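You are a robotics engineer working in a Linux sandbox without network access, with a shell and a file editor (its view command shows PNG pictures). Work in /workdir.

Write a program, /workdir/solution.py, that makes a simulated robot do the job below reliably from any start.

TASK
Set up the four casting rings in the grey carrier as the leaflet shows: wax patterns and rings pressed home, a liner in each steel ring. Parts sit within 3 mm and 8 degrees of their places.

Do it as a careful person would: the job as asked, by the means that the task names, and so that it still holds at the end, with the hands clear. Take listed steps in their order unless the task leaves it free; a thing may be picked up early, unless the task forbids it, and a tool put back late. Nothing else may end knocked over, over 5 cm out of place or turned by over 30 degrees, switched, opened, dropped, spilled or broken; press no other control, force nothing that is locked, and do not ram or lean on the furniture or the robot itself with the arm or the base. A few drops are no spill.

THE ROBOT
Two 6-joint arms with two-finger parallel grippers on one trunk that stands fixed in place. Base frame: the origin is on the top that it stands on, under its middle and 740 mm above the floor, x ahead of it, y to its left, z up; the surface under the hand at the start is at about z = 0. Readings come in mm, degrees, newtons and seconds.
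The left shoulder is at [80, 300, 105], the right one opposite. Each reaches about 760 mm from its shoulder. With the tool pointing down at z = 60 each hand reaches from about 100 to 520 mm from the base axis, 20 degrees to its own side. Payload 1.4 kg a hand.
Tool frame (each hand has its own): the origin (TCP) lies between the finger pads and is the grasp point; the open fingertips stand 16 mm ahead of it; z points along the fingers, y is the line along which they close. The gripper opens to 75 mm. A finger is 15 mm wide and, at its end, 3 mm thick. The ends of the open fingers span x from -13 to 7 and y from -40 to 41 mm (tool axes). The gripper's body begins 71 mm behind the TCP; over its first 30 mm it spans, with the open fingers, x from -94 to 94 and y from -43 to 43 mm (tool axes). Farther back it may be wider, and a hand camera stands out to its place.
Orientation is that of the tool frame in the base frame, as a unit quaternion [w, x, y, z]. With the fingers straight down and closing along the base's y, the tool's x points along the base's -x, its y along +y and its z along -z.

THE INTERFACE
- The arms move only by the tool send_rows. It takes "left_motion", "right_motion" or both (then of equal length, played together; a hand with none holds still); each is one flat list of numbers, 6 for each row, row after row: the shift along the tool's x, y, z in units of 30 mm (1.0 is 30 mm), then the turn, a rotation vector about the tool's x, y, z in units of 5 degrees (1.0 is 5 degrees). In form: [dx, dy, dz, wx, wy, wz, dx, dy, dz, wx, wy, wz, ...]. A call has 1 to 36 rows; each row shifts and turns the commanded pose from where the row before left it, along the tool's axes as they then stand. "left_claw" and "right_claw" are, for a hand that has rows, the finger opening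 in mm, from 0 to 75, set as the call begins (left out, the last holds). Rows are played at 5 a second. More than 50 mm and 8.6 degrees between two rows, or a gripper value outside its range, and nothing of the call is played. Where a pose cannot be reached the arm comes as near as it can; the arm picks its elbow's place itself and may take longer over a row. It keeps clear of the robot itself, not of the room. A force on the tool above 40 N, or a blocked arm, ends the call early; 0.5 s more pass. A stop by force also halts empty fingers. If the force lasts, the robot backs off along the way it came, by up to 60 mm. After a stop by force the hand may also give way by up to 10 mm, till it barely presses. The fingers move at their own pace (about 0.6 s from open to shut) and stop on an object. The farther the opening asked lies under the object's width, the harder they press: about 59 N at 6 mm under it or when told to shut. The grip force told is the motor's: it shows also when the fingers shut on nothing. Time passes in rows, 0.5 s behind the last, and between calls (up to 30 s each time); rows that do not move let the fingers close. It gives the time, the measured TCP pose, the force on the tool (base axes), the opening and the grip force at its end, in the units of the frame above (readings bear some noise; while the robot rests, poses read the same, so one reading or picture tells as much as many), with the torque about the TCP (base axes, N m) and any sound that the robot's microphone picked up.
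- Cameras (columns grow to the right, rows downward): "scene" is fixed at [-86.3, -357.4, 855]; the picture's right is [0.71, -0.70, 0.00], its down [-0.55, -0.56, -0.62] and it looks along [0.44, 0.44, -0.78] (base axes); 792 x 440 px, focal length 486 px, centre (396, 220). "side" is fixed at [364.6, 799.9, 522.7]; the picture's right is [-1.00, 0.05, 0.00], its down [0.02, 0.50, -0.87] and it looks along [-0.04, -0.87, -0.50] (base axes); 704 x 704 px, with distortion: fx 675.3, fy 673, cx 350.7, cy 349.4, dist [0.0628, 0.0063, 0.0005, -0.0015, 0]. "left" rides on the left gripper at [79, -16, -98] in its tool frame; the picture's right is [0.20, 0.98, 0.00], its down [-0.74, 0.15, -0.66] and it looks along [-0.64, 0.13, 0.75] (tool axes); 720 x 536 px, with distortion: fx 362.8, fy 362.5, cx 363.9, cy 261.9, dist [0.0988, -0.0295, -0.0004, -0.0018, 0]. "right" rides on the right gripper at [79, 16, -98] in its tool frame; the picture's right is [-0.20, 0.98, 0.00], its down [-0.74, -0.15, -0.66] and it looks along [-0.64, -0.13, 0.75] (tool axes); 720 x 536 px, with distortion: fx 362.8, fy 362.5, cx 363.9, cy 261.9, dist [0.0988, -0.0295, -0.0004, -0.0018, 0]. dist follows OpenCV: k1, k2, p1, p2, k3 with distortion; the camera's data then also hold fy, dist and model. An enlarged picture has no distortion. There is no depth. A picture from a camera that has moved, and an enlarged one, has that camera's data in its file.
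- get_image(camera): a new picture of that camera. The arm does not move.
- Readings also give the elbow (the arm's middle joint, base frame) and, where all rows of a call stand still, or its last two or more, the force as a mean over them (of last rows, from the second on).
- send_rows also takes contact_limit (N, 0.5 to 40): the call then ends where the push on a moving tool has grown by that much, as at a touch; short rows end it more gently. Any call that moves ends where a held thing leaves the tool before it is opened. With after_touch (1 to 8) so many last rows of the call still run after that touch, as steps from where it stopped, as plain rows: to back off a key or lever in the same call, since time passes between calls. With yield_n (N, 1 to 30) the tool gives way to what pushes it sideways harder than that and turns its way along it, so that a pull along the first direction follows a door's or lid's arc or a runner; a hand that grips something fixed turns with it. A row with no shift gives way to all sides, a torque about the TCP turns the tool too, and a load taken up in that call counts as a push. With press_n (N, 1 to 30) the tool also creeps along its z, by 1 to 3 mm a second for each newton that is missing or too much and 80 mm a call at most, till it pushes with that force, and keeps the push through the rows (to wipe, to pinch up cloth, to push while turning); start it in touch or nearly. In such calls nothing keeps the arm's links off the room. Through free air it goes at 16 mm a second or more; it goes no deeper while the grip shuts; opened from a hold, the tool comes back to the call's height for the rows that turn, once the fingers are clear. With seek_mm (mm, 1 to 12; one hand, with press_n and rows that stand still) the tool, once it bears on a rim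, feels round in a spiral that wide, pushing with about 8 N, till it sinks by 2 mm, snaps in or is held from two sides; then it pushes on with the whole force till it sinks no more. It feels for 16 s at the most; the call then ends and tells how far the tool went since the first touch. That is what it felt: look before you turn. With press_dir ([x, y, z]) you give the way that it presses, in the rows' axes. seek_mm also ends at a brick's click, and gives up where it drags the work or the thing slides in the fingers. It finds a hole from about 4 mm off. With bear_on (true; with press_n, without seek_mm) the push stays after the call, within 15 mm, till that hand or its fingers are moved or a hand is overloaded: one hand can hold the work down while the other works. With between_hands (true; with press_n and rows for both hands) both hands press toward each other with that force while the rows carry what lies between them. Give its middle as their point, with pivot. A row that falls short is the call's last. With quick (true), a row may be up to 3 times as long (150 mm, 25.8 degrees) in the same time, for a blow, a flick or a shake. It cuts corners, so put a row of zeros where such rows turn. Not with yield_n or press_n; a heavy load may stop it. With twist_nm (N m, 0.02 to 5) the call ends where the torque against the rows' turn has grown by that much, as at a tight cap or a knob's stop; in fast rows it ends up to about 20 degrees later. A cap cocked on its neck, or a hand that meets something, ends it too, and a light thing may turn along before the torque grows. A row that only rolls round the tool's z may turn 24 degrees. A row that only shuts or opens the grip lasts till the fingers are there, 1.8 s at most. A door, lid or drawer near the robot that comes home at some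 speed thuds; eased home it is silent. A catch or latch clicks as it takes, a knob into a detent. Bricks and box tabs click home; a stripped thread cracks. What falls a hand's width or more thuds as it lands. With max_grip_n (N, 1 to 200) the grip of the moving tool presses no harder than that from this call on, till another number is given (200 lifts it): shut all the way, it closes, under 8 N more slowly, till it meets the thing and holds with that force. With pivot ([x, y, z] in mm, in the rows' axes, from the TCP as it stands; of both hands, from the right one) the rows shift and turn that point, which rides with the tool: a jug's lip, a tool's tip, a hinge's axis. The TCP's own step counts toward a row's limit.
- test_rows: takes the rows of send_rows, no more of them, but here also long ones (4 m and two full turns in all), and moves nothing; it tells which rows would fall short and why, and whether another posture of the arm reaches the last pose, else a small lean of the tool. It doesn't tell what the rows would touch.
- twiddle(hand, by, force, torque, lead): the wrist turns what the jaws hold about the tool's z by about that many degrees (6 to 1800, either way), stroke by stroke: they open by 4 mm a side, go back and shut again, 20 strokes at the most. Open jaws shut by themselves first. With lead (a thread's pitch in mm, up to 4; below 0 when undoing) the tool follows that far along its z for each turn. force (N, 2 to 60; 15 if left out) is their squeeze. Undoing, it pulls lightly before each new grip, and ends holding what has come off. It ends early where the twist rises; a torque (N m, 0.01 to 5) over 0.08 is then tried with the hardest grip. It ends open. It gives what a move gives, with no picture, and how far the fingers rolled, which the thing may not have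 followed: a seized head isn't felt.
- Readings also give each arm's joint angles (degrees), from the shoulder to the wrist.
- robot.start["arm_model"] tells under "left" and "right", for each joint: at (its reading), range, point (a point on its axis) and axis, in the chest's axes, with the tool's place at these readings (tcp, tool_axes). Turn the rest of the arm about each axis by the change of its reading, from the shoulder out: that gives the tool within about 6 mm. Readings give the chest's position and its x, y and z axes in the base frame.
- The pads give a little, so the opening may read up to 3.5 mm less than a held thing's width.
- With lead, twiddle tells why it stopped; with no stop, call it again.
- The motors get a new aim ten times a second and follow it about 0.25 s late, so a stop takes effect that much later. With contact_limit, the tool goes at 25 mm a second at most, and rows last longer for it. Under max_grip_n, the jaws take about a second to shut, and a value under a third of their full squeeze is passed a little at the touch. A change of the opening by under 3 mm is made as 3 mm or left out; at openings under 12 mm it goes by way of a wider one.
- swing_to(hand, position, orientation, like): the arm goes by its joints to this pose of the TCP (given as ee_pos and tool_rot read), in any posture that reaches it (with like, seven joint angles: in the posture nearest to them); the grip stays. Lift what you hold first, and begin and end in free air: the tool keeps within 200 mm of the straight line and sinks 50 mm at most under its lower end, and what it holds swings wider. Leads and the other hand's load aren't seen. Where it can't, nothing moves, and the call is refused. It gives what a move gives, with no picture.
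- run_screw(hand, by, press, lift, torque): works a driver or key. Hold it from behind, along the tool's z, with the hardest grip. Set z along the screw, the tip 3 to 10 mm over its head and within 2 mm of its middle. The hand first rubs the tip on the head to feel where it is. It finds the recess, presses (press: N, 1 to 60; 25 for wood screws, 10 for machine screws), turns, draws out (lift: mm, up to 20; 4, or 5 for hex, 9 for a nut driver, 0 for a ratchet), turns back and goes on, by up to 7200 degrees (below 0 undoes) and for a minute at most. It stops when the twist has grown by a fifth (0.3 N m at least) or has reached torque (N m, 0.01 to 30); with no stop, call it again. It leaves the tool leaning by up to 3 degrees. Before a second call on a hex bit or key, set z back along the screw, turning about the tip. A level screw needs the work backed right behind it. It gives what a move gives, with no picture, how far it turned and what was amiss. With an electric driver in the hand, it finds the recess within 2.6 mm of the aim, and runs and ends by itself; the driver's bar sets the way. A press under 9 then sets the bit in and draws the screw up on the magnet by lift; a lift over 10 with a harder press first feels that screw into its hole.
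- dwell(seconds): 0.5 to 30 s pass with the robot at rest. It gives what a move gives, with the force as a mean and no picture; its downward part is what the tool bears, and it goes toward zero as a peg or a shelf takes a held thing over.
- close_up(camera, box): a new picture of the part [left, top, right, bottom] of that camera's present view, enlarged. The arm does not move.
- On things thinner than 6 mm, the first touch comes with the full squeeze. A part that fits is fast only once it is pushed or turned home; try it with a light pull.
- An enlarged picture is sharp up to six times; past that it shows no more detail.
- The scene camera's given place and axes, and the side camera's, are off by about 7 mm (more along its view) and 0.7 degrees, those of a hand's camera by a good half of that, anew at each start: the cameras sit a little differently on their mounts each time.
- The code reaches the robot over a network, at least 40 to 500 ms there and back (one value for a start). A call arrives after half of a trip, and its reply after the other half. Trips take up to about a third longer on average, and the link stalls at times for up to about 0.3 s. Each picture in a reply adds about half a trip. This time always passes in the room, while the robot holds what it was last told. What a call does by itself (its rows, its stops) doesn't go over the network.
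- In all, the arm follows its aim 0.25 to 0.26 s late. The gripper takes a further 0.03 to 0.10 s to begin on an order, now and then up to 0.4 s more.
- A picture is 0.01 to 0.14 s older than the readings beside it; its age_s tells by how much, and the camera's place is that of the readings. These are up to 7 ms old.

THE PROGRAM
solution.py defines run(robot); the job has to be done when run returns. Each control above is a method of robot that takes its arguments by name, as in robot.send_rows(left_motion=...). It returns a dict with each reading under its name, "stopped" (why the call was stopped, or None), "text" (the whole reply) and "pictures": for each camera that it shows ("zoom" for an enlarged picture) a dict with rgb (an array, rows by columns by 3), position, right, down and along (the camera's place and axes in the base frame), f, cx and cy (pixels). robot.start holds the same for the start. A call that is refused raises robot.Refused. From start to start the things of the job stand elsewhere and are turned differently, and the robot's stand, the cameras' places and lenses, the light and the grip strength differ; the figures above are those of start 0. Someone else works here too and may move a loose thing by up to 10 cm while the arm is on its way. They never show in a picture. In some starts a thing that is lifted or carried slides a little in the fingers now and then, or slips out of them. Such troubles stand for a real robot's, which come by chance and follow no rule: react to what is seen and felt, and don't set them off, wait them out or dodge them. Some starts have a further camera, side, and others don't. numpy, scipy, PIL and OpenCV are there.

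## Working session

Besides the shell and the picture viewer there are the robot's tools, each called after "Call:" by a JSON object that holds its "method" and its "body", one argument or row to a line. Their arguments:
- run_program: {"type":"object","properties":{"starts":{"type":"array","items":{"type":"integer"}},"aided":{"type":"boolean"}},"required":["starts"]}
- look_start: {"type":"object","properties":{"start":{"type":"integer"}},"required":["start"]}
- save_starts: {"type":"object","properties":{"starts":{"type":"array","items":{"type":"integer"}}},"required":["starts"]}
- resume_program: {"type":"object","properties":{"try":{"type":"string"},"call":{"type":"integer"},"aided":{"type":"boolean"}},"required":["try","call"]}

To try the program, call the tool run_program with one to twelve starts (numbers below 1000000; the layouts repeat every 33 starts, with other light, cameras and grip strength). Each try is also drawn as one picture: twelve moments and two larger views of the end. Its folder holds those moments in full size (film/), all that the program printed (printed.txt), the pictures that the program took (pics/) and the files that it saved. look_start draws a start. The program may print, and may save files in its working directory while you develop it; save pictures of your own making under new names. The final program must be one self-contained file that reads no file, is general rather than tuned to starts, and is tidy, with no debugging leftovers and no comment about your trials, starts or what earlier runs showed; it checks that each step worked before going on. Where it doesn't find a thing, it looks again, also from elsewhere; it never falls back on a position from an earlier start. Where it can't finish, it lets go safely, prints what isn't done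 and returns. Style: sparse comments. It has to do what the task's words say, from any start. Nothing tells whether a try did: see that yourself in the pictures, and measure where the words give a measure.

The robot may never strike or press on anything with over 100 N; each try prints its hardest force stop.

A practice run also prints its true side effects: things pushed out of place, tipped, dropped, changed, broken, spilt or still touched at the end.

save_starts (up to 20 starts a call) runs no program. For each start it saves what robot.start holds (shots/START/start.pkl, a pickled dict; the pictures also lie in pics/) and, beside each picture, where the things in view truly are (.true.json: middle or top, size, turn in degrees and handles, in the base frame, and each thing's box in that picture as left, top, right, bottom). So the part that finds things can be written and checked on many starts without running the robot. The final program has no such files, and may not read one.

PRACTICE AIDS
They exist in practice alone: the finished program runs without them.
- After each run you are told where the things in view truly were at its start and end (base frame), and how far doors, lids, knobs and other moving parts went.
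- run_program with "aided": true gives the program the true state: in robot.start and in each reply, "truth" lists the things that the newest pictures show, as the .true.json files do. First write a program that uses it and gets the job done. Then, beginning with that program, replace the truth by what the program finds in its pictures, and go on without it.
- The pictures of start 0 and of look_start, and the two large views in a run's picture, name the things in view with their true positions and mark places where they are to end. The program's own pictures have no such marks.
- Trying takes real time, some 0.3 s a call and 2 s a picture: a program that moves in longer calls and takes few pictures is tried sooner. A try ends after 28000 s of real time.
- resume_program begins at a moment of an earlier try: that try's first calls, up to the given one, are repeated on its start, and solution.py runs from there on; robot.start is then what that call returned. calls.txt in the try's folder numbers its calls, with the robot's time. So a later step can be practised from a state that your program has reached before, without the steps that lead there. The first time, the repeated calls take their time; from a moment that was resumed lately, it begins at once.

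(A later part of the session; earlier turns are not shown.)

```bash
cd /workdir; cat src/c_view.py src/d_shapes.py
```

```text
# ---------------------------------------------------------------- pictures

TABLE_CHROMA = np.array([-.23, -.09])
HUES = {name: k + 1 for k, name in enumerate(('red', 'yellow', 'green', 'blue', 'table', 'grey'))}


class View:
    """An undistorted picture from a hand camera, whole or enlarged around a point."""

    def __init__(self, arm, others, point=None, half=None):
        self.arm, self.q, self.strain, self.width = arm, arm.q.copy(), arm.aim - arm.q, arm.width
        self.others = others
        self.update()
        picture = arm.call('close_up', camera=arm.name, box=self.box(point, half))['pictures']['zoom']
        self.rgb, self.f, self.centre = picture['rgb'], picture['f'], np.array([picture['cx'], picture['cy']])
        self.cache = {}

    def box(self, point, half):
        lens = self.arm.lens
        size = np.array(lens['rgb'].shape[1::-1])
        if point is None:
            return [0, 0, *size.tolist()]
        p = apply(inv(self.pose), point)
        ray = p[:2] / p[2]
        r2 = min(ray @ ray, 1.5)
        middle = ray * (1 + lens['dist'][0] * r2 + lens['dist'][1] * r2 ** 2) * lens['f'] + [lens['cx'], lens['cy']]
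        extent = size * np.clip(2 * half * lens['f'] / p[2] / size[1], 1 / 6, 1)
        corner = np.clip(middle - extent / 2, 0, size - extent)
        return [int(v) for v in (*corner, *(corner + extent))]

    def update(self):
        self.pose = self.arm.tool_at(self.q, self.strain) @ self.arm.lens_pose()

    def shifted(self, by):
        view = copy.copy(self)
        view.pose = shift(*by) @ self.pose
        return view

    @property
    def eye(self):
        return self.pose[:3, 3]

    def project(self, points):
        p = (points - self.eye) @ self.pose[:3, :3]
        return p[..., :2] / np.maximum(p[..., 2:], 1e-3) * self.f + self.centre

    def rays(self, pixels):
        xy = (np.asarray(pixels, float) - self.centre) / self.f
        return np.concatenate([xy, np.ones_like(xy[..., :1])], -1) @ self.pose[:3, :3].T

    def on_plane(self, pixels, z):
        rays = self.rays(pixels)
        return self.eye + rays * (z - self.eye[2]) / np.minimum(rays[..., 2:], -1e-3)

    def sample(self, image, pixels):
        size = np.array(self.rgb.shape[1::-1])
        x, y = np.moveaxis(np.clip((pixels + .5) * image.shape[1] / size[0], 0,
                                   np.array(image.shape[1::-1]) - 1).astype(int), -1, 0)
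        return image[y, x]

    def cached(self, key, make):
        if key not in self.cache:
            self.cache[key] = make()
        return self.cache[key]

    def robot_depth(self):
        """For each pixel, the distance from which on the robot hides things."""
        def make():
            height, width = self.rgb.shape[:2]
            rays = unit(self.rays(grid(np.arange(1.5, height, 4), np.arange(1.5, width, 4))[:, ::-1]))
            hand = np.vstack([finger_balls(np.vstack([FINGER_FILLING, FINGER[12:]]), self.width), BODY])
            hand = place_balls(self.pose @ inv(self.arm.lens_pose()), hand)
            image = hits(self.eye, rays, np.vstack([hand, self.others]) * [1, 1, 1, 1.12] + [0, 0, 0, .8])
            image = image.reshape(-1, len(np.arange(1.5, width, 4)))
            image[[0, -1]] = image[:, [0, -1]] = 0
            return image
        return self.cached('depth', make)

    def shows(self, points):
        return self.sample(self.robot_depth(), self.project(points)) > length(points - self.eye)

    def chroma(self):
        """Log ratios of red and blue to green."""
        level = np.log(cv2.GaussianBlur(self.rgb.astype(np.float32), (0, 0), .8) + 3)
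        return level[..., ::2] - level[..., 1:2]

    def hues(self):
        def make():
            u, v = np.moveaxis(self.chroma() - self.arm.cast, -1, 0)
            tests = [(u > .42) & (v > -.4), (v < -.42) & (u > -.15) & (u < .45), (u < -.42) & (v < -.19), (u < -.17) & (v > .2),
                     np.hypot(u - TABLE_CHROMA[0], v - TABLE_CHROMA[1]) < .085, np.hypot(u, v) < .3]
            return np.uint8(np.select(tests, list(HUES.values())) * (self.rgb.max(-1) > 22))
        return self.cached('hues', make)

    def colour(self, name):
        return np.uint8(self.hues() == HUES[name])

    def has_colour(self, name, points):
        return self.sample(self.hues(), self.project(points)) == HUES[name]

    def tint(self, colour, pixels):
        """How much an edge at each pixel counts for a thing of this colour, if one is given."""
        if colour is None:
            return np.ones(pixels.shape[:-1])
        return self.sample(self.cached(colour, lambda: cv2.dilate(self.colour(colour), np.ones((7, 7)))), pixels) * .5 + .5

    def edges(self, blur):
        """Edge direction (as a doubled angle) and saturated strength, at a scale in pixels."""
        scale = max(1, 2 ** int(round(np.log2(blur / 1.3))))

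        def make():
            small = cv2.resize(self.rgb, None, fx=1 / scale, fy=1 / scale, interpolation=cv2.INTER_AREA)
            level = np.log(cv2.GaussianBlur(small.astype(np.float32), (0, 0), 1.1) + 20)
            gy, gx = np.gradient(level, axis=(0, 1))
            xx, xy, yy = (gx * gx).sum(-1), (gx * gy).sum(-1), (gy * gy).sum(-1)
            return np.float16(np.stack([xx - yy, 2 * xy], -1) / (xx + yy + .035 ** 2)[..., None])
        return self.cached(scale, make)

    def normals(self, points, tangents):
        pixels = self.project(points)
        return pixels, unit(self.project(points + .1 * tangents) - pixels)[..., ::-1] * [1, -1]

    def agreement(self, points, tangents, slack, colour=None):
        """From -1 to 1, whether an edge runs along each tangent within about slack mm."""
        pixels, n = self.normals(points, tangents)
        field = self.sample(self.edges(slack * self.f / length(points.reshape(-1, 3).mean(0) - self.eye)), pixels)
        along = field[..., 0] * (n[..., 0] ** 2 - n[..., 1] ** 2) + field[..., 1] * 2 * n[..., 0] * n[..., 1]
        return along * self.shows(points) * self.tint(colour, pixels)

    def nearest_edges(self, pixels, normals, window):
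        """Along each normal, the offset to the best edge within a window, and whether there is one."""
        blur = np.clip(window / 4, .6, 3)
        t = np.arange(-np.ceil(window + 2 * blur), np.ceil(window + 2 * blur) + .1, .5)
        image = self.rgb.astype(np.float32)
        along = normals[:, ::-1] * [1, -1]
        profile = 0
        for aside in (-1.5, 0, 1.5):
            at = (pixels[:, None] + aside * along[:, None] + t[:, None] * normals[:, None]).astype(np.float32)
            profile = profile + cv2.remap(image, at, None, cv2.INTER_LINEAR, borderMode=cv2.BORDER_REPLICATE) / 3
        slope = length(ndimage.gaussian_filter1d(profile, 2 * blur, axis=1, order=1)) * 2
        slope /= profile.mean((1, 2))[:, None] + 30
        a, b, c = slope[:, :-2], slope[:, 1:-1], slope[:, 2:]
        worth = np.sqrt(b) * (b > a) * (b >= c) * (b > .018) * np.maximum(1 - (t[1:-1] / window) ** 2, 0)
        rows, k = np.arange(len(pixels)), worth.argmax(1)
        a, b, c = a[rows, k], b[rows, k], c[rows, k]
        return t[k + 1] + .25 * (a - c) / np.minimum(a - 2 * b + c, -1e-9), worth[rows, k] > 0


def look_poses(arm, point, distances, count, tilts=(-45, 30)):
    """Random joint angles from which the camera sees a point above its fingers."""
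    T = tool_pose(np.zeros(3), rng.uniform(-np.pi, np.pi, count), rng.uniform(*tilts, count) * DEG,
                  rng.uniform(-20, 20, count) * DEG)
    camera = T @ arm.lens_pose()
    ray = unit(np.c_[rng.uniform(-.5, .5, count), rng.uniform(-.45, -.25, count), np.ones(count)])
    ray = (camera[:, :3, :3] @ ray[..., None])[..., 0]
    T[:, :3, 3] = point - ray * rng.uniform(*distances, (count, 1)) - camera[:, :3, 3]
    q = arm.joints_for(T)
    return q[arm.slack(q) > 4 * DEG]


def hits(eye, rays, balls):
    """How far each ray goes before it passes through a ball."""
    along = np.float32(rays) @ np.float32(balls[:, :3] - eye).T
    least = np.sqrt(np.maximum(length(balls[:, :3] - eye) ** 2 - balls[:, 3] ** 2, 400), dtype=np.float32)
    return np.where(along > least, along, np.float32(1e6)).min(-1)


def blocked(eye, points, balls):
    return hits(eye, unit(points - eye), balls) < length(points - eye)


# ---------------------------------------------------------------- shapes and how they are fitted to pictures

class Shape:
    """Edges and solids of a thing in its own frame, whose z axis points up once it is in place."""

    def __init__(self, circles=(), walls=(), lumps=(), lines=(), solids=(), colour=None):
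        """A lump is a superellipsoid: its pose, half sizes and exponent."""
        self.circles, self.walls, self.lumps, self.lines, self.colour = circles, walls, lumps, lines, colour
        self.solids = np.array(solids, float).reshape(-1, 4)
        if len(solids):
            self.radius, self.height = self.solids[:, 1].max(), self.solids[:, 3].max()
            r = min(self.radius, self.height / 2)
            self.balls = np.array([(0, 0, z, self.radius + .25 * r) for z in (r, self.height - r)])

    def contains(self, points, grow):
        r, z = length(points[..., :2])[..., None], points[..., 2:]
        inner, outer, bottom, top = self.solids.T
        inside = ((r > inner - grow) & (r < outer + grow) & (z > bottom - grow) & (z < top + grow)).any(-1)
        for T, half, power in self.lumps:
            inside |= (abs((points - T[:3, 3]) @ T[:3, :3] / (half + grow)) ** power).sum(-1) < 1
        return inside

    def outline(self, eye, spacing):
        """Points and tangents of the edges that can be seen from an eye."""
        points, tangents, lines = [], [], list(self.lines)
        for *centre, r in self.circles:
            out, along = spokes(max(16, int(2 * np.pi * r / spacing)))
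            points.append(centre + r * out)
            tangents.append(along)
        for T, half, power in self.lumps:
            sight = unit(eye - T[:3, 3])
            across = unit(np.cross(sight, UP))
            out, along = spokes(24) @ np.array([across, np.cross(sight, across), sight])
            p = out @ T[:3, :3] * half
            p = np.sign(p) * abs(p) ** (1 / (power - 1))
            points.append(apply(T, half * p / np.linalg.norm(p, power, -1, True)))
            tangents.append(along)
        for r0, z0, r1, z1 in self.walls:
            cosine = (r0 + (r1 - r0) * (eye[2] - z0) / (z1 - z0)) / length(eye[:2])
            for s in (-1, 1) * int(abs(cosine) < 1):
                angle = np.arctan2(eye[1], eye[0]) + s * np.arccos(cosine)
                out = np.array([np.cos(angle), np.sin(angle), 0])
                lines.append((r0 * out + z0 * UP, r1 * out + z1 * UP))
        for a, b in lines:
            span = np.subtract(b, a)
            count = max(8, int(length(span) / spacing))
            points.append(a + span * (np.arange(count)[:, None] + .5) / count)
            tangents.append(np.tile(unit(span), (count, 1)))
        points, tangents = np.vstack(points), np.vstack(tangents)
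        rays = points[:, None] + unit(eye - points)[:, None] * np.arange(.5, 70, .5)[:, None]
        seen = ~self.contains(rays, -.1).any(-1)
        return points[seen], tangents[seen]


def visible_outline(view, shape, T, spacing, screens=()):
    points, tangents = shape.outline(apply(inv(T), view.eye), spacing)
    world = apply(T, points)
    seen = view.shows(world) & (world[:, 2] > -4)
    for thing in screens:
        seen[seen] = ~thing.hides(view.eye, world[seen])
    return points[seen], tangents[seen]


def fit(views, shape, start, pivot, spread, windows, spacing=2., screens=(), x=np.zeros(6)):
    """Pulls a shape's outline onto the nearest edges. Gives its pose and the share of the outline that matches."""
    spread = np.asarray(spread, float)
    for window in windows:
        T, matches, total = nudged(start, x, pivot), [], 0
        for view in views:
            points, tangents = visible_outline(view, shape, T, spacing, screens)
            if len(points) < 8:
                continue
            reach = max(window * view.f / length(T[:3, 3] - view.eye), 1.8)
            pixels, normals = view.normals(apply(T, points), tangents @ T[:3, :3].T)
            offset, found = view.nearest_edges(pixels, normals, reach)
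            matches.append((view, points[found], pixels[found] + offset[found, None] * normals[found],
                            normals[found] * 3.5 / reach))
            total += len(points)
        if sum(len(m[1]) for m in matches) < 8:
            return start, 0.
        tint = np.concatenate([view.tint(shape.colour, edges) for view, _, edges, _ in matches])

        def misses(x):
            T = nudged(start, x, pivot)
            return np.concatenate([((view.project(apply(T, points)) - edges) * normals).sum(-1)
                                   for view, points, edges, normals in matches])

        for _ in range(4):
            miss = misses(x)
            J = np.array([misses(x + step) - miss for step in np.diag(spread) * 1e-3]).T * 1e3
            weighted = J.T * .25 * tint ** 2 / (1 + miss ** 2)
            x = x - spread * np.linalg.solve(weighted @ J + np.eye(6), weighted @ miss + x / spread)
    return nudged(start, x, pivot), (tint[abs(misses(x)) < 1.5].sum() + 4) / (total + 12)


def support(views, shape, T, slack, screens=()):
    """How strongly the pictures show a shape's outline, from 0 to 1."""
    found = [view.agreement(apply(T, points), tangents @ T[:3, :3].T, slack, shape.colour)
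             for view in views for points, tangents in [visible_outline(view, shape, T, 2., screens)] if len(points)]
    return np.concatenate([np.zeros(25), *found]).mean()


def search(views, shape, T, pivot, spread, screens=(), slack=1.5, finest=.4):
    """Like fit, for a start that may be farther off than the edges lie apart. Gives a pose and a score from 0 to 1."""
    outlines = [(view, *visible_outline(view, shape, T, 2., screens)) for view in views]
    trials, spread = rng.normal(size=(1500, 6)), np.asarray(spread, float)
    for scale in (1, .6, .35):
        poses = nudged(T, trials * spread, pivot)
        scores = [view.agreement(apply(poses, points), tangents @ np.swapaxes(poses[:, :3, :3], 1, 2), slack * scale,
                                 shape.colour) for view, points, tangents in outlines if len(points)]
        scores = np.hstack([np.zeros((len(trials), 5))] + scores).mean(-1)
        best = trials[np.argsort(.004 * (trials ** 2).sum(-1) - scores)[:15]]
        trials = np.repeat(best, 60, 0) + rng.normal(size=(900, 6)) * .3 * scale
    rival = best[length(best - best[0]).argmax()]
    fits = [fit(views, shape, T, pivot, spread, np.geomspace(window, finest, 4), 1., screens, x * spread)
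            for x, window in ((np.zeros(6), 2.5), (best[0], 1.2), (rival, 1.2))]
    fits = [(pose, (share + support(views, shape, pose, .25, screens)) / 2) for pose, share in fits]
    return max(fits, key=lambda pair: pair[1] - .004 * ((untwist(inv(pivot) @ pair[0] @ inv(T) @ pivot) / spread) ** 2).sum())


def hunt(views, shape, T, pivot, spread, screens):
    """Like search, for a start that may be far off."""
    for scale, slack in ((1, 3.5), (.3, 1.5)):
        found, score = search(views, shape, T, pivot, np.multiply(spread, scale), screens, slack)
        T, pivot = found, found @ inv(T) @ pivot
    return T, score


COLOURS = ('red', 'green', 'yellow', 'blue')
POCKETS = dict(zip(COLOURS, [(-37, -35), (37, -35), (-37, 35), (37, 35)]))
DISC_RADII = dict(zip(COLOURS, (12.92, 15.92, 18.43, 20.9)))
BASE_RADII = dict(zip(COLOURS, (21.5, 24.5, 27, 29.5)))
POCKET_FLOOR = 8.4
DISCS = Shape(circles=[(*POCKETS[c], POCKET_FLOOR, DISC_RADII[c]) for c in COLOURS])


def find_discs(view):
    """The carrier's pose by its four coloured discs, as this view alone gives it, or None."""
    blobs, clear = {}, cv2.resize(view.robot_depth(), view.rgb.shape[1::-1], interpolation=cv2.INTER_NEAREST) > 1e5
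    for c in COLOURS:
        _, _, stats, centres = cv2.connectedComponentsWithStats(view.colour(c) * clear)
        places = view.on_plane(centres[1:], POCKET_FLOOR)
        depth = (places - view.eye) @ view.pose[:3, 2]
        area = stats[1:, 4] * (depth / view.f) ** 2 * depth / (view.eye[2] - POCKET_FLOOR)
        sized = abs(np.log(np.maximum(area, 1) / (np.pi * DISC_RADII[c] ** 2))) < .75
        blobs[c] = list(centres[1:][sized])
    model = np.array([(*POCKETS[c], POCKET_FLOOR) for c in COLOURS])
    for pixels in itertools.islice(itertools.product(*blobs.values()), 2000):
        places = view.on_plane(np.array(pixels), POCKET_FLOOR)
        a, b = (model[:, :2] @ [1, 1j]), (places - places.mean(0))[:, :2] @ [1, 1j]
        ratio = b @ a.conj() / (a @ a.conj())
        if abs(b - ratio * a).max() > 9 or abs(abs(ratio) - 1) > .25:
            continue
        start = shift(*places.mean(0)[:2]) @ turn(Z, np.angle(ratio))
        spread = np.array([30, 30, 30, .1, .1, .1])
        x = least_squares(lambda x: np.r_[(view.project(apply(start @ twist(x * spread), model)) - pixels).ravel(), x],
                          np.zeros(6)).x
        T, share = fit([view], DISCS, start @ twist(x * spread), start, spread, (3, 2, 1.2, .6))
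        if share > .8 and lean(T) < 15 * DEG:
            return T
    return None


def fingertip(arm):
    """The point of the shut fingers that stands out farthest in the arm's pictures."""
    return np.array([6.3, -.5 * arm.side, 14.7])


def find_fingertip(views):
    """The ray from the camera to the tip of the shut fingers, which stays put in all whole pictures."""
    view = views[0]
    guess = apply(inv(view.arm.mount), fingertip(view.arm))
    left, top = (guess[:2] / guess[2] * view.f + view.centre - 35).astype(int)
    patch = np.percentile([v.rgb[top:top + 70, left:left + 70, 1] for v in views], 65, 0)
    patch = cv2.resize(patch, None, fx=4, fy=4)
    blobs = ndimage.label(patch < np.percentile(patch, [4, 60]).mean())[0]
    rows, columns = np.nonzero(blobs == np.bincount(blobs[-1], minlength=2)[1:].argmax() + 1)
    if not len(rows) or rows.min() == 0:
        return None
    pixel = np.array([columns[rows < rows.min() + 16].mean(), rows.min()]) / 4 - .375 + [left, top]
    return (pixel - view.centre) / view.f


def calibrate(arms, sightings):
    """Finds both arms' errors and the carrier's place from (view, carrier as the camera saw it) pairs."""
    guess = sightings[0][0].pose @ sightings[0][1]
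    guess = shift(*guess[:2, 3]) @ turn(Z, np.arctan2(guess[1, 0], guess[0, 0]))
    groups = [[s for s in sightings if s[0].arm is arm] for arm in arms]
    size = len(ERROR_MEAN)

    def unpack(x):
        return ERROR_MEAN + x[3:].reshape(2, size) * ERROR_SPREAD, guess @ shift(*x[:2] * 10) @ turn(Z, x[2] * DEG)

    def misses(x):
        errors, carrier = unpack(x)
        out = []
        for arm, e, group in zip(arms, errors, groups):
            if group:
                q, strain, seen = (np.array(a) for a in zip(*[(v.q, v.strain, T) for v, T in group]))
                miss = untwist(inv(carrier) @ arm.tool_at(q, strain, e) @ arm.lens_pose(e) @ seen)
                far = np.maximum(length(seen[:, :3, 3]) / 250, 1)[:, None]
                out.append(miss / (np.array([.4, .4, .4, .15 * DEG, .15 * DEG, .12 * DEG]) * far ** 1.5))
        return np.vstack(out)

    def fingertip_misses(x):
        return np.ravel([(p[:2] - p[2] * arm.fingertip) / .3 for arm, e in zip(arms, unpack(x)[0])
                         if arm.fingertip is not None for p in [apply(inv(arm.lens_pose(e)), fingertip(arm))]])

    x, weights = np.zeros(3 + 2 * size), 1.
    for softness in (30, 10, 4, 3, 3):
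        x = least_squares(lambda x: np.r_[(misses(x) * weights).ravel(), fingertip_misses(x), x[3:]], x, max_nfev=4).x
        weights = 1 / np.sqrt(1 + (length(misses(x))[:, None] / softness) ** 2 / 2)
    errors, carrier = unpack(x)
    for arm, e in zip(arms, errors):
        arm.errors = e
    return carrier, length(misses(x))
```

```bash
cd /workdir; cat src/d_things.py
```

```text
# ---------------------------------------------------------------- the things on the table

def tube(radius, wall, height):
    return Shape(circles=[(0, 0, z, r) for r in (radius, radius - wall) for z in (height, 0)],
                 walls=[(radius, 0, radius, height)], solids=[(radius - wall, radius, 0, height)])


def sprue_base(radius):
    return Shape(circles=[(0, 0, 17, radius), (0, 0, 22, 5.6), (0, 0, 0, radius), (0, 0, 17, radius - 2.5),
                          (0, 0, 22, 3.55)], walls=[(radius, 0, radius, 17), (11, 4.7, 5.6, 22)],
                 solids=[(radius - 2.5, radius, 0, 17), (0, radius, 0, 4.7), (0, 5.6, 0, 22), (0, 8, 0, 14)])


def wax_pattern(colour, count, spread):
    """A stem with a ball, and large and small crowns in turn around it."""
    crowns = [(turn(Z, k * 2 * np.pi / count) @ shift(spread, 0, 32.7), np.array([(4.5, 5, 3.1), (3.3, 4.3, 3.1)][k % 2]), 3.3)
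              for k in range(count)]
    shape = Shape(circles=[(0, 0, .2, 1.2)], walls=[(2, 1.5, 2, 17)], solids=[(0, 1.2, .2, 2), (0, 2, 1.5, 19)],
                  lumps=crowns + [(shift(z=21.2), np.array([3.9, 3.9, 4.1]), 1.9)], colour=colour)
    shape.radius, shape.height, shape.crowns = 5 + .77 * spread, 36, np.array([T[:3, 3] for T, _, _ in crowns])
    shape.balls = np.array([(0, 0, z, 2) for z in (2, 6, 10, 14)] + [(0, 0, 21, 4)] + [(*crown, 4.5) for crown in shape.crowns])
    return shape


class Part:
    def __init__(self, kind, pocket, name, colour, shape, rests):
        """rests lists the poses in which the part can lie on the table, with its middle over the origin."""
        self.kind, self.pocket, self.name, self.colour, self.shape = kind, pocket, name, colour, shape
        self.rests, self.pose, self.guesses, self.tried = rests, None, [], []
        self.placed = self.snapped = self.doubted = self.done = False
        self.tries = self.presses = self.cleared = 0
        self.trouble = 'an earlier step is not done'
        self.soft, self.snaps = kind != 'pattern' and 'steel' not in name, kind in ('pattern', 'ring')
        self.give = .06 if 'steel' in name else {'base': .2, 'pattern': .65, 'ring': .4, 'liner': .12}[kind]
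        self.middle, self.squash = shape.height / 2 * UP, np.eye(4)

    @property
    def centre(self):
        return apply(self.pose, self.middle)

    @property
    def underside(self):
        """The height of the lowest point."""
        if self.kind == 'pattern':
            return (apply(self.pose, self.shape.balls[:, :3])[:, 2] - self.shape.balls[:, 3]).min()
        _, outer, bottom, top = self.shape.solids.T
        return (self.pose[2, 3] + self.pose[2, 2] * np.array([bottom, top]) - outer * np.sin(lean(self.pose))).min()

    def distance(self, points):
        p = apply(inv(self.pose), points.reshape(-1, 3)).reshape(points.shape)
        if self.kind == 'pattern':
            return (length(p[..., None, :] - self.shape.balls[:, :3]) - self.shape.balls[:, 3]).min(-1)
        height = 18 if self.kind == 'base' else self.shape.height
        return slab_distance(length(p[..., :2]) - self.shape.radius, abs(p[..., 2] - height / 2) - height / 2)

    def is_gone(self, views):
        """Whether pictures show bare table where the part was."""
        if self.kind == 'pattern':
            points = apply(self.pose, grid([-3, 0, 3], [-3, 0, 3], [21, 31]))
        else:
            points = apply(self.pose @ turn(Z, np.arange(6) * np.pi / 3), grid([self.shape.radius - 4], [0], [4, 13]))
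        empty, seen = emptiness(views, points.reshape(-1, 3))
        return empty.sum() > .8 * seen.sum()

    def hides(self, eye, points):
        rays = unit(eye - points)
        along = ((self.centre - points) * rays).sum(-1)
        hidden = length(points + np.maximum(along, 0)[:, None] * rays - self.centre) < 42
        steps = np.maximum(along[hidden, None] + np.arange(-40, 40, 1.2), 1.5)
        marched = apply(inv(self.pose), (points[hidden, None] + rays[hidden, None] * steps[..., None]).reshape(-1, 3))
        hidden[hidden] = self.shape.contains(marched, .4).reshape(steps.shape).any(-1)
        return hidden


class Carrier:
    name = 'carrier'
    shape = Shape(circles=DISCS.circles + [(*POCKETS[c], 14, BASE_RADII[c] + .75) for c in COLOURS],
                  lines=[((75 * s, -60, 14), (75 * s, 60, 14)) for s in (-1, 1)]
                  + [((-62, 73 * s, 14), (62, 73 * s, 14)) for s in (-1, 1)])

    def __init__(self, pose):
        self.pose = pose

    def distance(self, points):
        p = apply(inv(self.pose), points.reshape(-1, 3)).reshape(points.shape)
        return slab_distance(abs(p[..., 0]) - 75, abs(p[..., 1]) - 73, p[..., 2] - 14)

    def hides(self, eye, points):
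        return self.distance(points) < 1


def slab_distance(*gaps):
    gaps = np.stack(gaps, -1)
    return length(np.maximum(gaps, 0)) + np.minimum(gaps.max(-1), 0)


def parts_list():
    """The parts in the order of the leaflet's steps."""
    def lying(height, tilt, middle):
        return shift(z=height) @ turn(Y, tilt * DEG) @ shift(z=-middle)

    parts = [Part('base', c, c + ' sprue base', c, sprue_base(BASE_RADII[c]), [np.eye(4)]) for c in COLOURS]
    parts += [Part('pattern', c, c + ' wax pattern', c, wax_pattern(c, count, spread),
                   [lying(floor + 1.7 + 18 * np.cos(tilt * DEG), tilt, 18) for floor in (0, 11)])
              for c, count, spread, tilt in zip(COLOURS, (1, 2, 3, 4), (0, 6.2, 7.7, 9.3), (87, 87, 77, 72))]
    for kind, pocket, name, colour, radius, wall, height in [
            ('ring', 'red', 'small steel ring', 'grey', 17, 1.5, 54),
            ('ring', 'green', 'green silicone ring', 'green', 20, 2.9, 54),
            ('ring', 'yellow', 'yellow silicone ring', 'yellow', 22.5, 2.9, 54),
            ('ring', 'blue', 'large steel ring', 'grey', 25, 1.5, 54),
            ('liner', 'red', 'small ring liner', 'grey', 14.7, 1.5, 50),
            ('liner', 'blue', 'large ring liner', 'grey', 22.7, 1.5, 50)]:
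        parts.append(Part(kind, pocket, name, colour, tube(radius, wall, height),
                          [np.eye(4), lying(radius, 90, height / 2)]))
    return parts


def mean_over_views(views, points, judge):
    """The mean of judge(view, selection) over the views that show each point."""
    total, count = np.zeros(len(points)), np.zeros(len(points))
    for view in views:
        weight = view.shows(points) * np.clip(2.4 - length(points - view.eye) / 250, 0, 1)
        if weight.any():
            total[weight > 0] += weight[weight > 0] * judge(view, weight > 0)
            count += weight
    return total / (count + .7)


def colour_score(views, colour, points):
    return mean_over_views(views, points, lambda view, k: view.has_colour(colour, points[k]))


def likeness(views, part, T, slack):
    """How well the pictures agree with a part at each of many poses that may be slack mm off."""
    def sides(view, k, z, aside):
        across = unit(np.cross(T[k, :3, 2], T[k, :3, 3] - view.eye))
        return apply(T[k], z[:, None] * UP) + aside[:, None] * across[:, None]

    def rims(view, k):
        out, along = spokes(12)
        r, _, _, top = part.shape.walls[0]
        points = apply(T[k], np.vstack([r * out + z * UP for _, _, z, r in part.shape.circles[:2]]))
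        points = np.hstack([points, sides(view, k, *grid(np.array([.2, .5, .8]) * top, [-r, r]).T)])
        tangents = np.vstack([along, along, [UP] * 6]) @ np.swapaxes(T[k, :3, :3], 1, 2)
        return view.agreement(points, tangents, slack).mean(-1)

    def stem(view, k):
        z, aside, worth = np.array([(2, 0, 2), (6, 0, 1), (10, 0, 1), (14, 0, 1), (18, 0, 1), (21, 2, 1), (21, -2, 1),
                                    (26, 0, 1), (-3.5, 0, -2)]
                                   + [(z, aside, -1.2) for z in (1, 7, 13) for aside in (-4.5, 4.5)]).T
        return view.has_colour(part.colour, sides(view, k, z, aside)) @ worth / 9

    if len(T) > 6000:
        return np.concatenate([likeness(views, part, half, slack) for half in np.array_split(T, 2)])
    return mean_over_views(views, apply(T, part.middle / 2), stem if part.kind == 'pattern' else rims)


def peaks(scores, points, count):
    """The indices of the best scores that lie apart from each other."""
    scores, found = scores.copy(), []
    while len(found) < count and (scores > .12).any():
        found.append(scores.argmax())
        scores[length(points - points[found[-1]]) < 15] = 0
    return found


def candidates(views, part, places):
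    """The likeliest resting poses of a part over some places on the table, each with a score."""
    found = []
    for rest in part.rests:
        upright = lean(rest) == 0
        probe = apply(rest, part.middle) + (UP * 8 if part.kind == 'base' else 0)
        kept = places if upright and part.colour == 'grey' else \
            places[colour_score(views, part.colour, places + probe) > (.5 if part.colour == 'grey' else .3)]
        turns = turn(Z, np.arange(0, 1 if upright else 360 if part.kind == 'pattern' else 180, 9) * DEG) @ rest
        scores = np.array([likeness(views, part, shift(*kept.T) @ T, 2) for T in turns])
        for k in peaks(scores.max(0), kept, 4):
            score, T = scores[:, k].max(), shift(*kept[k]) @ turns[scores[:, k].argmax()]
            if part.kind != 'pattern':
                centre = apply(T, part.middle)
                near = sorted((v for v in views if v.shows(centre)), key=lambda view: length(view.eye - centre))[:7]
                T = fit(near, part.shape, T, shift(*centre), [4, 4, 1, .02, .02, .15], (4, 3, 2, 1.5), 3.)[0]
                score = support(near, part.shape, T, 1)
            found.append((score, T))
    return found


def best_spin(views, part, T, screens=()):
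    """The pose turned about the part's own axis so that its crowns agree with the pictures."""
    poses = T @ turn(Z, np.arange(0, 360 if part.kind == 'pattern' else 1, 10) * DEG)
    return max(poses, key=lambda pose: support(views, part.shape, pose, 1.3, screens))


def anywhere(views, part, point):
    """Rough poses of a part that may lie any way round near a point."""
    places = point * [1, 1, 0] + rng.uniform([-65, -65, 2], [65, 65, 62], (150000, 3))
    if part.colour != 'grey':
        places = places[colour_score(views, part.colour, places) > .5]
    if len(places) < 5:
        return []
    poses = shift(*rng.choice(places, 120000).T)
    poses[:, :3, :3] = Rotation.from_quat(rng.normal(size=(len(poses), 4))).as_matrix()
    centring = shift(*-part.middle)
    poses = poses[np.argsort(-likeness(views, part, poses @ centring, 4))[:400]]
    for slack in (4, 3, 2, 1.5):
        trials = poses[:, None] @ twist(rng.normal(size=(40, 6)) * [.6, .6, .6, .025, .025, 0] * slack)
        scores = likeness(views, part, trials.reshape(-1, 4, 4) @ centring, slack).reshape(len(poses), -1)
        poses = trials[np.arange(len(poses)), scores.argmax(1)]
    return [poses[k] @ centring for k in peaks(scores.max(1), poses[:, :3, 3], 3)]


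def measure(views, part, pose, screens):
    """Finds a part from a rough pose in pictures whose cameras are a little off. Gives its pose and a score."""
    def refine(views, T, scale, slack):
        T = best_spin(views, part, T, screens)
        return search(views, part.shape, T, shift(*apply(T, part.middle)), spread * scale, screens, slack, 1.)

    tilt = .2 if part.kind == 'pattern' else .06
    x, pivot, spread = np.zeros(6), shift(*apply(pose, part.middle)), np.array([4, 4, 3, tilt, tilt, .2])
    for scale in (1, .6, .3):
        trials = x + rng.normal(size=(1200, 6)) * scale
        scores = likeness(views, part, nudged(pose, trials * spread, pivot), 2.5 * scale) - .008 * (trials ** 2).sum(-1)
        x = trials[np.argsort(-scores)[:8]].mean(0)
    pose = nudged(pose, x * spread, pivot)
    poses, scores = zip(*[refine([view], pose, .6, 2.) for view in views])
    seen = apply(np.array(poses), part.middle)
    rays = unit(seen - [view.eye for view in views])
    across = np.eye(3) - .97 * rays[:, :, None] * rays[:, None, :]
    centre = np.linalg.solve(across.sum(0), np.einsum('vij,vj->i', across, seen))
    gaps = np.einsum('vij,vj->vi', across, centre - seen)
    views = [view.shifted(gap) for view, gap in zip(views, gaps)]
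    best = np.argmax(scores)
    pose, score = refine(views, shift(*centre - seen[best]) @ poses[best], .3, 1.)
    if part.kind in ('ring', 'liner') and lean(pose) > 90 * DEG:
        pose = pose @ shift(z=part.shape.height) @ turn(X, np.pi)
    return pose, min(score, min(scores) + .12) - .04 * max(0, length(gaps).max() - 3)


class Leaflet:
    WIDTH, HEIGHT, LEAN = 420, 265, .53

    def __init__(self, pose):
        self.pose = pose

    def distance(self, points):
        x, y, z = np.moveaxis(apply(inv(self.pose), points.reshape(-1, 3)).reshape(points.shape), -1, 0)
        return slab_distance((self.LEAN * z - x) / np.hypot(1, self.LEAN), abs(y) - self.WIDTH / 2, z - self.HEIGHT) - 3


def emptiness(views, points):
    """For each point, how many pictures show bare table through it, and how many show it at all."""
    empty, seen = np.zeros((2, len(points)))
    for view in views:
        near = np.flatnonzero(abs(points - view.eye)[:, :2].max(-1) < 520)
        pixels = view.project(points[near])
        shown = view.sample(view.robot_depth(), pixels) > 1e5
        table = cv2.erode(view.colour('table'), np.ones((3, 3))) > 0
        empty[near] += shown & view.sample(table, pixels)
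        seen[near] += shown
    return empty, seen


def footprint_scores(views, poses, inside, outside):
    """For each pose of a footprint, how well the table is covered inside it and bare outside."""
    low, high = poses[:, :2, 3].min(0) - 240, poses[:, :2, 3].max(0) + 240
    xs, ys = (np.arange(a, b, 2.) for a, b in zip(low, high))
    empty, seen = emptiness(views, grid(xs, ys, [0.]))
    covered = (np.clip(1 - 6 * empty / (seen + .1), -1, 1) * (seen > 0)).reshape(len(xs), -1)
    return sum(sign * ndimage.map_coordinates(covered, ((apply(poses, point)[:, :2] - low) / 2).T, order=0)
               for points, sign in ((inside, 1), (outside, -1)) for point in points)


def find_leaflets(views):
    half = Leaflet.WIDTH / 2
    inside = np.vstack([grid([3, 30], np.linspace(3 - half, half - 3, 12), [0]),
                        grid([10, 20, 40, 60, 80], [3 - half, half - 3], [0])])
    outside = np.vstack([grid([-3, -8], np.linspace(-half, half, 12), [0]),
                         grid([10, 20, 40], [-3 - half, half + 3], [0])])
    x, y, yaw = grid(np.arange(420, 620, 3), np.arange(-700, 750, 4), np.arange(-15, 16) * DEG).T
    poses, leaflets = shift(x, y) @ turn(Z, yaw), []
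    scores = footprint_scores(views, poses, inside, outside)
    while scores.max() > 15:
        k = scores.argmax()
        leaflets.append(Leaflet(poses[k]))
        scores[abs(y - y[k]) < Leaflet.WIDTH] = 0
    return leaflets


def track_carrier(views, last):
    """The carrier's rough pose, somewhere around its last one."""
    x, y, yaw = grid(np.arange(-130, 131, 2.5), np.arange(-130, 131, 2.5), np.arange(-30, 31, 2) * DEG).T
    poses, along = shift(x, y) @ last @ turn(Z, yaw), np.linspace(-58, 58, 9)
    inside, outside = (np.vstack([grid([-75 - gap, 75 + gap], along, [0]), grid(along, [-73 - gap, 73 + gap], [0])])
                       for gap in (-2, 4))
    scores = footprint_scores(views, poses, inside, outside)
    x, y, yaw = (v[scores > scores.max() - 1.5].mean() for v in (x, y, yaw))
    return shift(x, y) @ last @ turn(Z, yaw)


class Clutter:
    """Whatever else stands on the table: the space that no picture shows to be empty."""
    STEP, CORNER = 5., np.array([-60., -520., 2.])

    def __init__(self, views):
        shape = (146, 270, 22)
        points = self.CORNER + self.STEP * grid(*map(np.arange, shape))
        empty, seen = (a.reshape(shape) for a in emptiness(views, points))
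        solid, points = empty < np.clip(.25 * seen, .5, 3.5), points.reshape(*shape, 3)
        solid[..., 3:] = np.logical_and.accumulate(solid[..., 3:], -1)
        self.ground, self.bare = points[..., 0, :] * [1, 1, 0], ~solid[..., 0]
        self.table = ndimage.binary_closing(np.pad(self.bare, 10), iterations=9)[10:-10, 10:-10]
        crowded = (self.ground[..., 1] < -100) & (self.ground[..., 0] > 130)
        self.height = (solid * points[..., 2]).max(-1) * (self.table | crowded)
        self.height = np.where(self.ground[..., 0] < 130, np.minimum(self.height, 5), self.height)
        self.explain([])

    def explain(self, things):
        """Takes known things off the map."""
        for thing in things:
            margin = 8 if isinstance(thing, Part) else 18
            self.height *= np.minimum(*(thing.distance(self.ground + z * UP) for z in (4, 15))) > margin
        blobs = ndimage.label(ndimage.binary_opening(self.height > 0, np.ones((3, 3))))[0]
        large = (blobs > 0) & (np.bincount(blobs.ravel())[blobs] > 30)
        self.height = ndimage.grey_opening(self.height, (2, 2)) * ndimage.binary_dilation(large)
        self.field = ndimage.distance_transform_edt(np.arange(40) * self.STEP > self.height[..., None] - 1) * self.STEP

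    def carve(self, views):
        """Lowers the map where closer pictures show bare table through it."""
        taken = self.height > 0
        levels = self.CORNER[2] + self.STEP * np.arange(22)
        empty, _ = emptiness(views, (self.ground[taken][:, None] + levels[:, None] * UP).reshape(-1, 3))
        self.height[taken] = (levels * (empty.reshape(-1, 22) == 0) * (levels <= self.height[taken][:, None])).max(-1)
        self.explain([])

    def cells(self, points):
        return np.moveaxis((points - self.CORNER) / self.STEP, -1, 0)

    def on_table(self, points):
        return ndimage.map_coordinates(self.table, self.cells(points)[:2], order=0)

    def distance(self, points):
        return ndimage.map_coordinates(self.field, self.cells(points), order=1, mode='nearest') - self.STEP / 2
```

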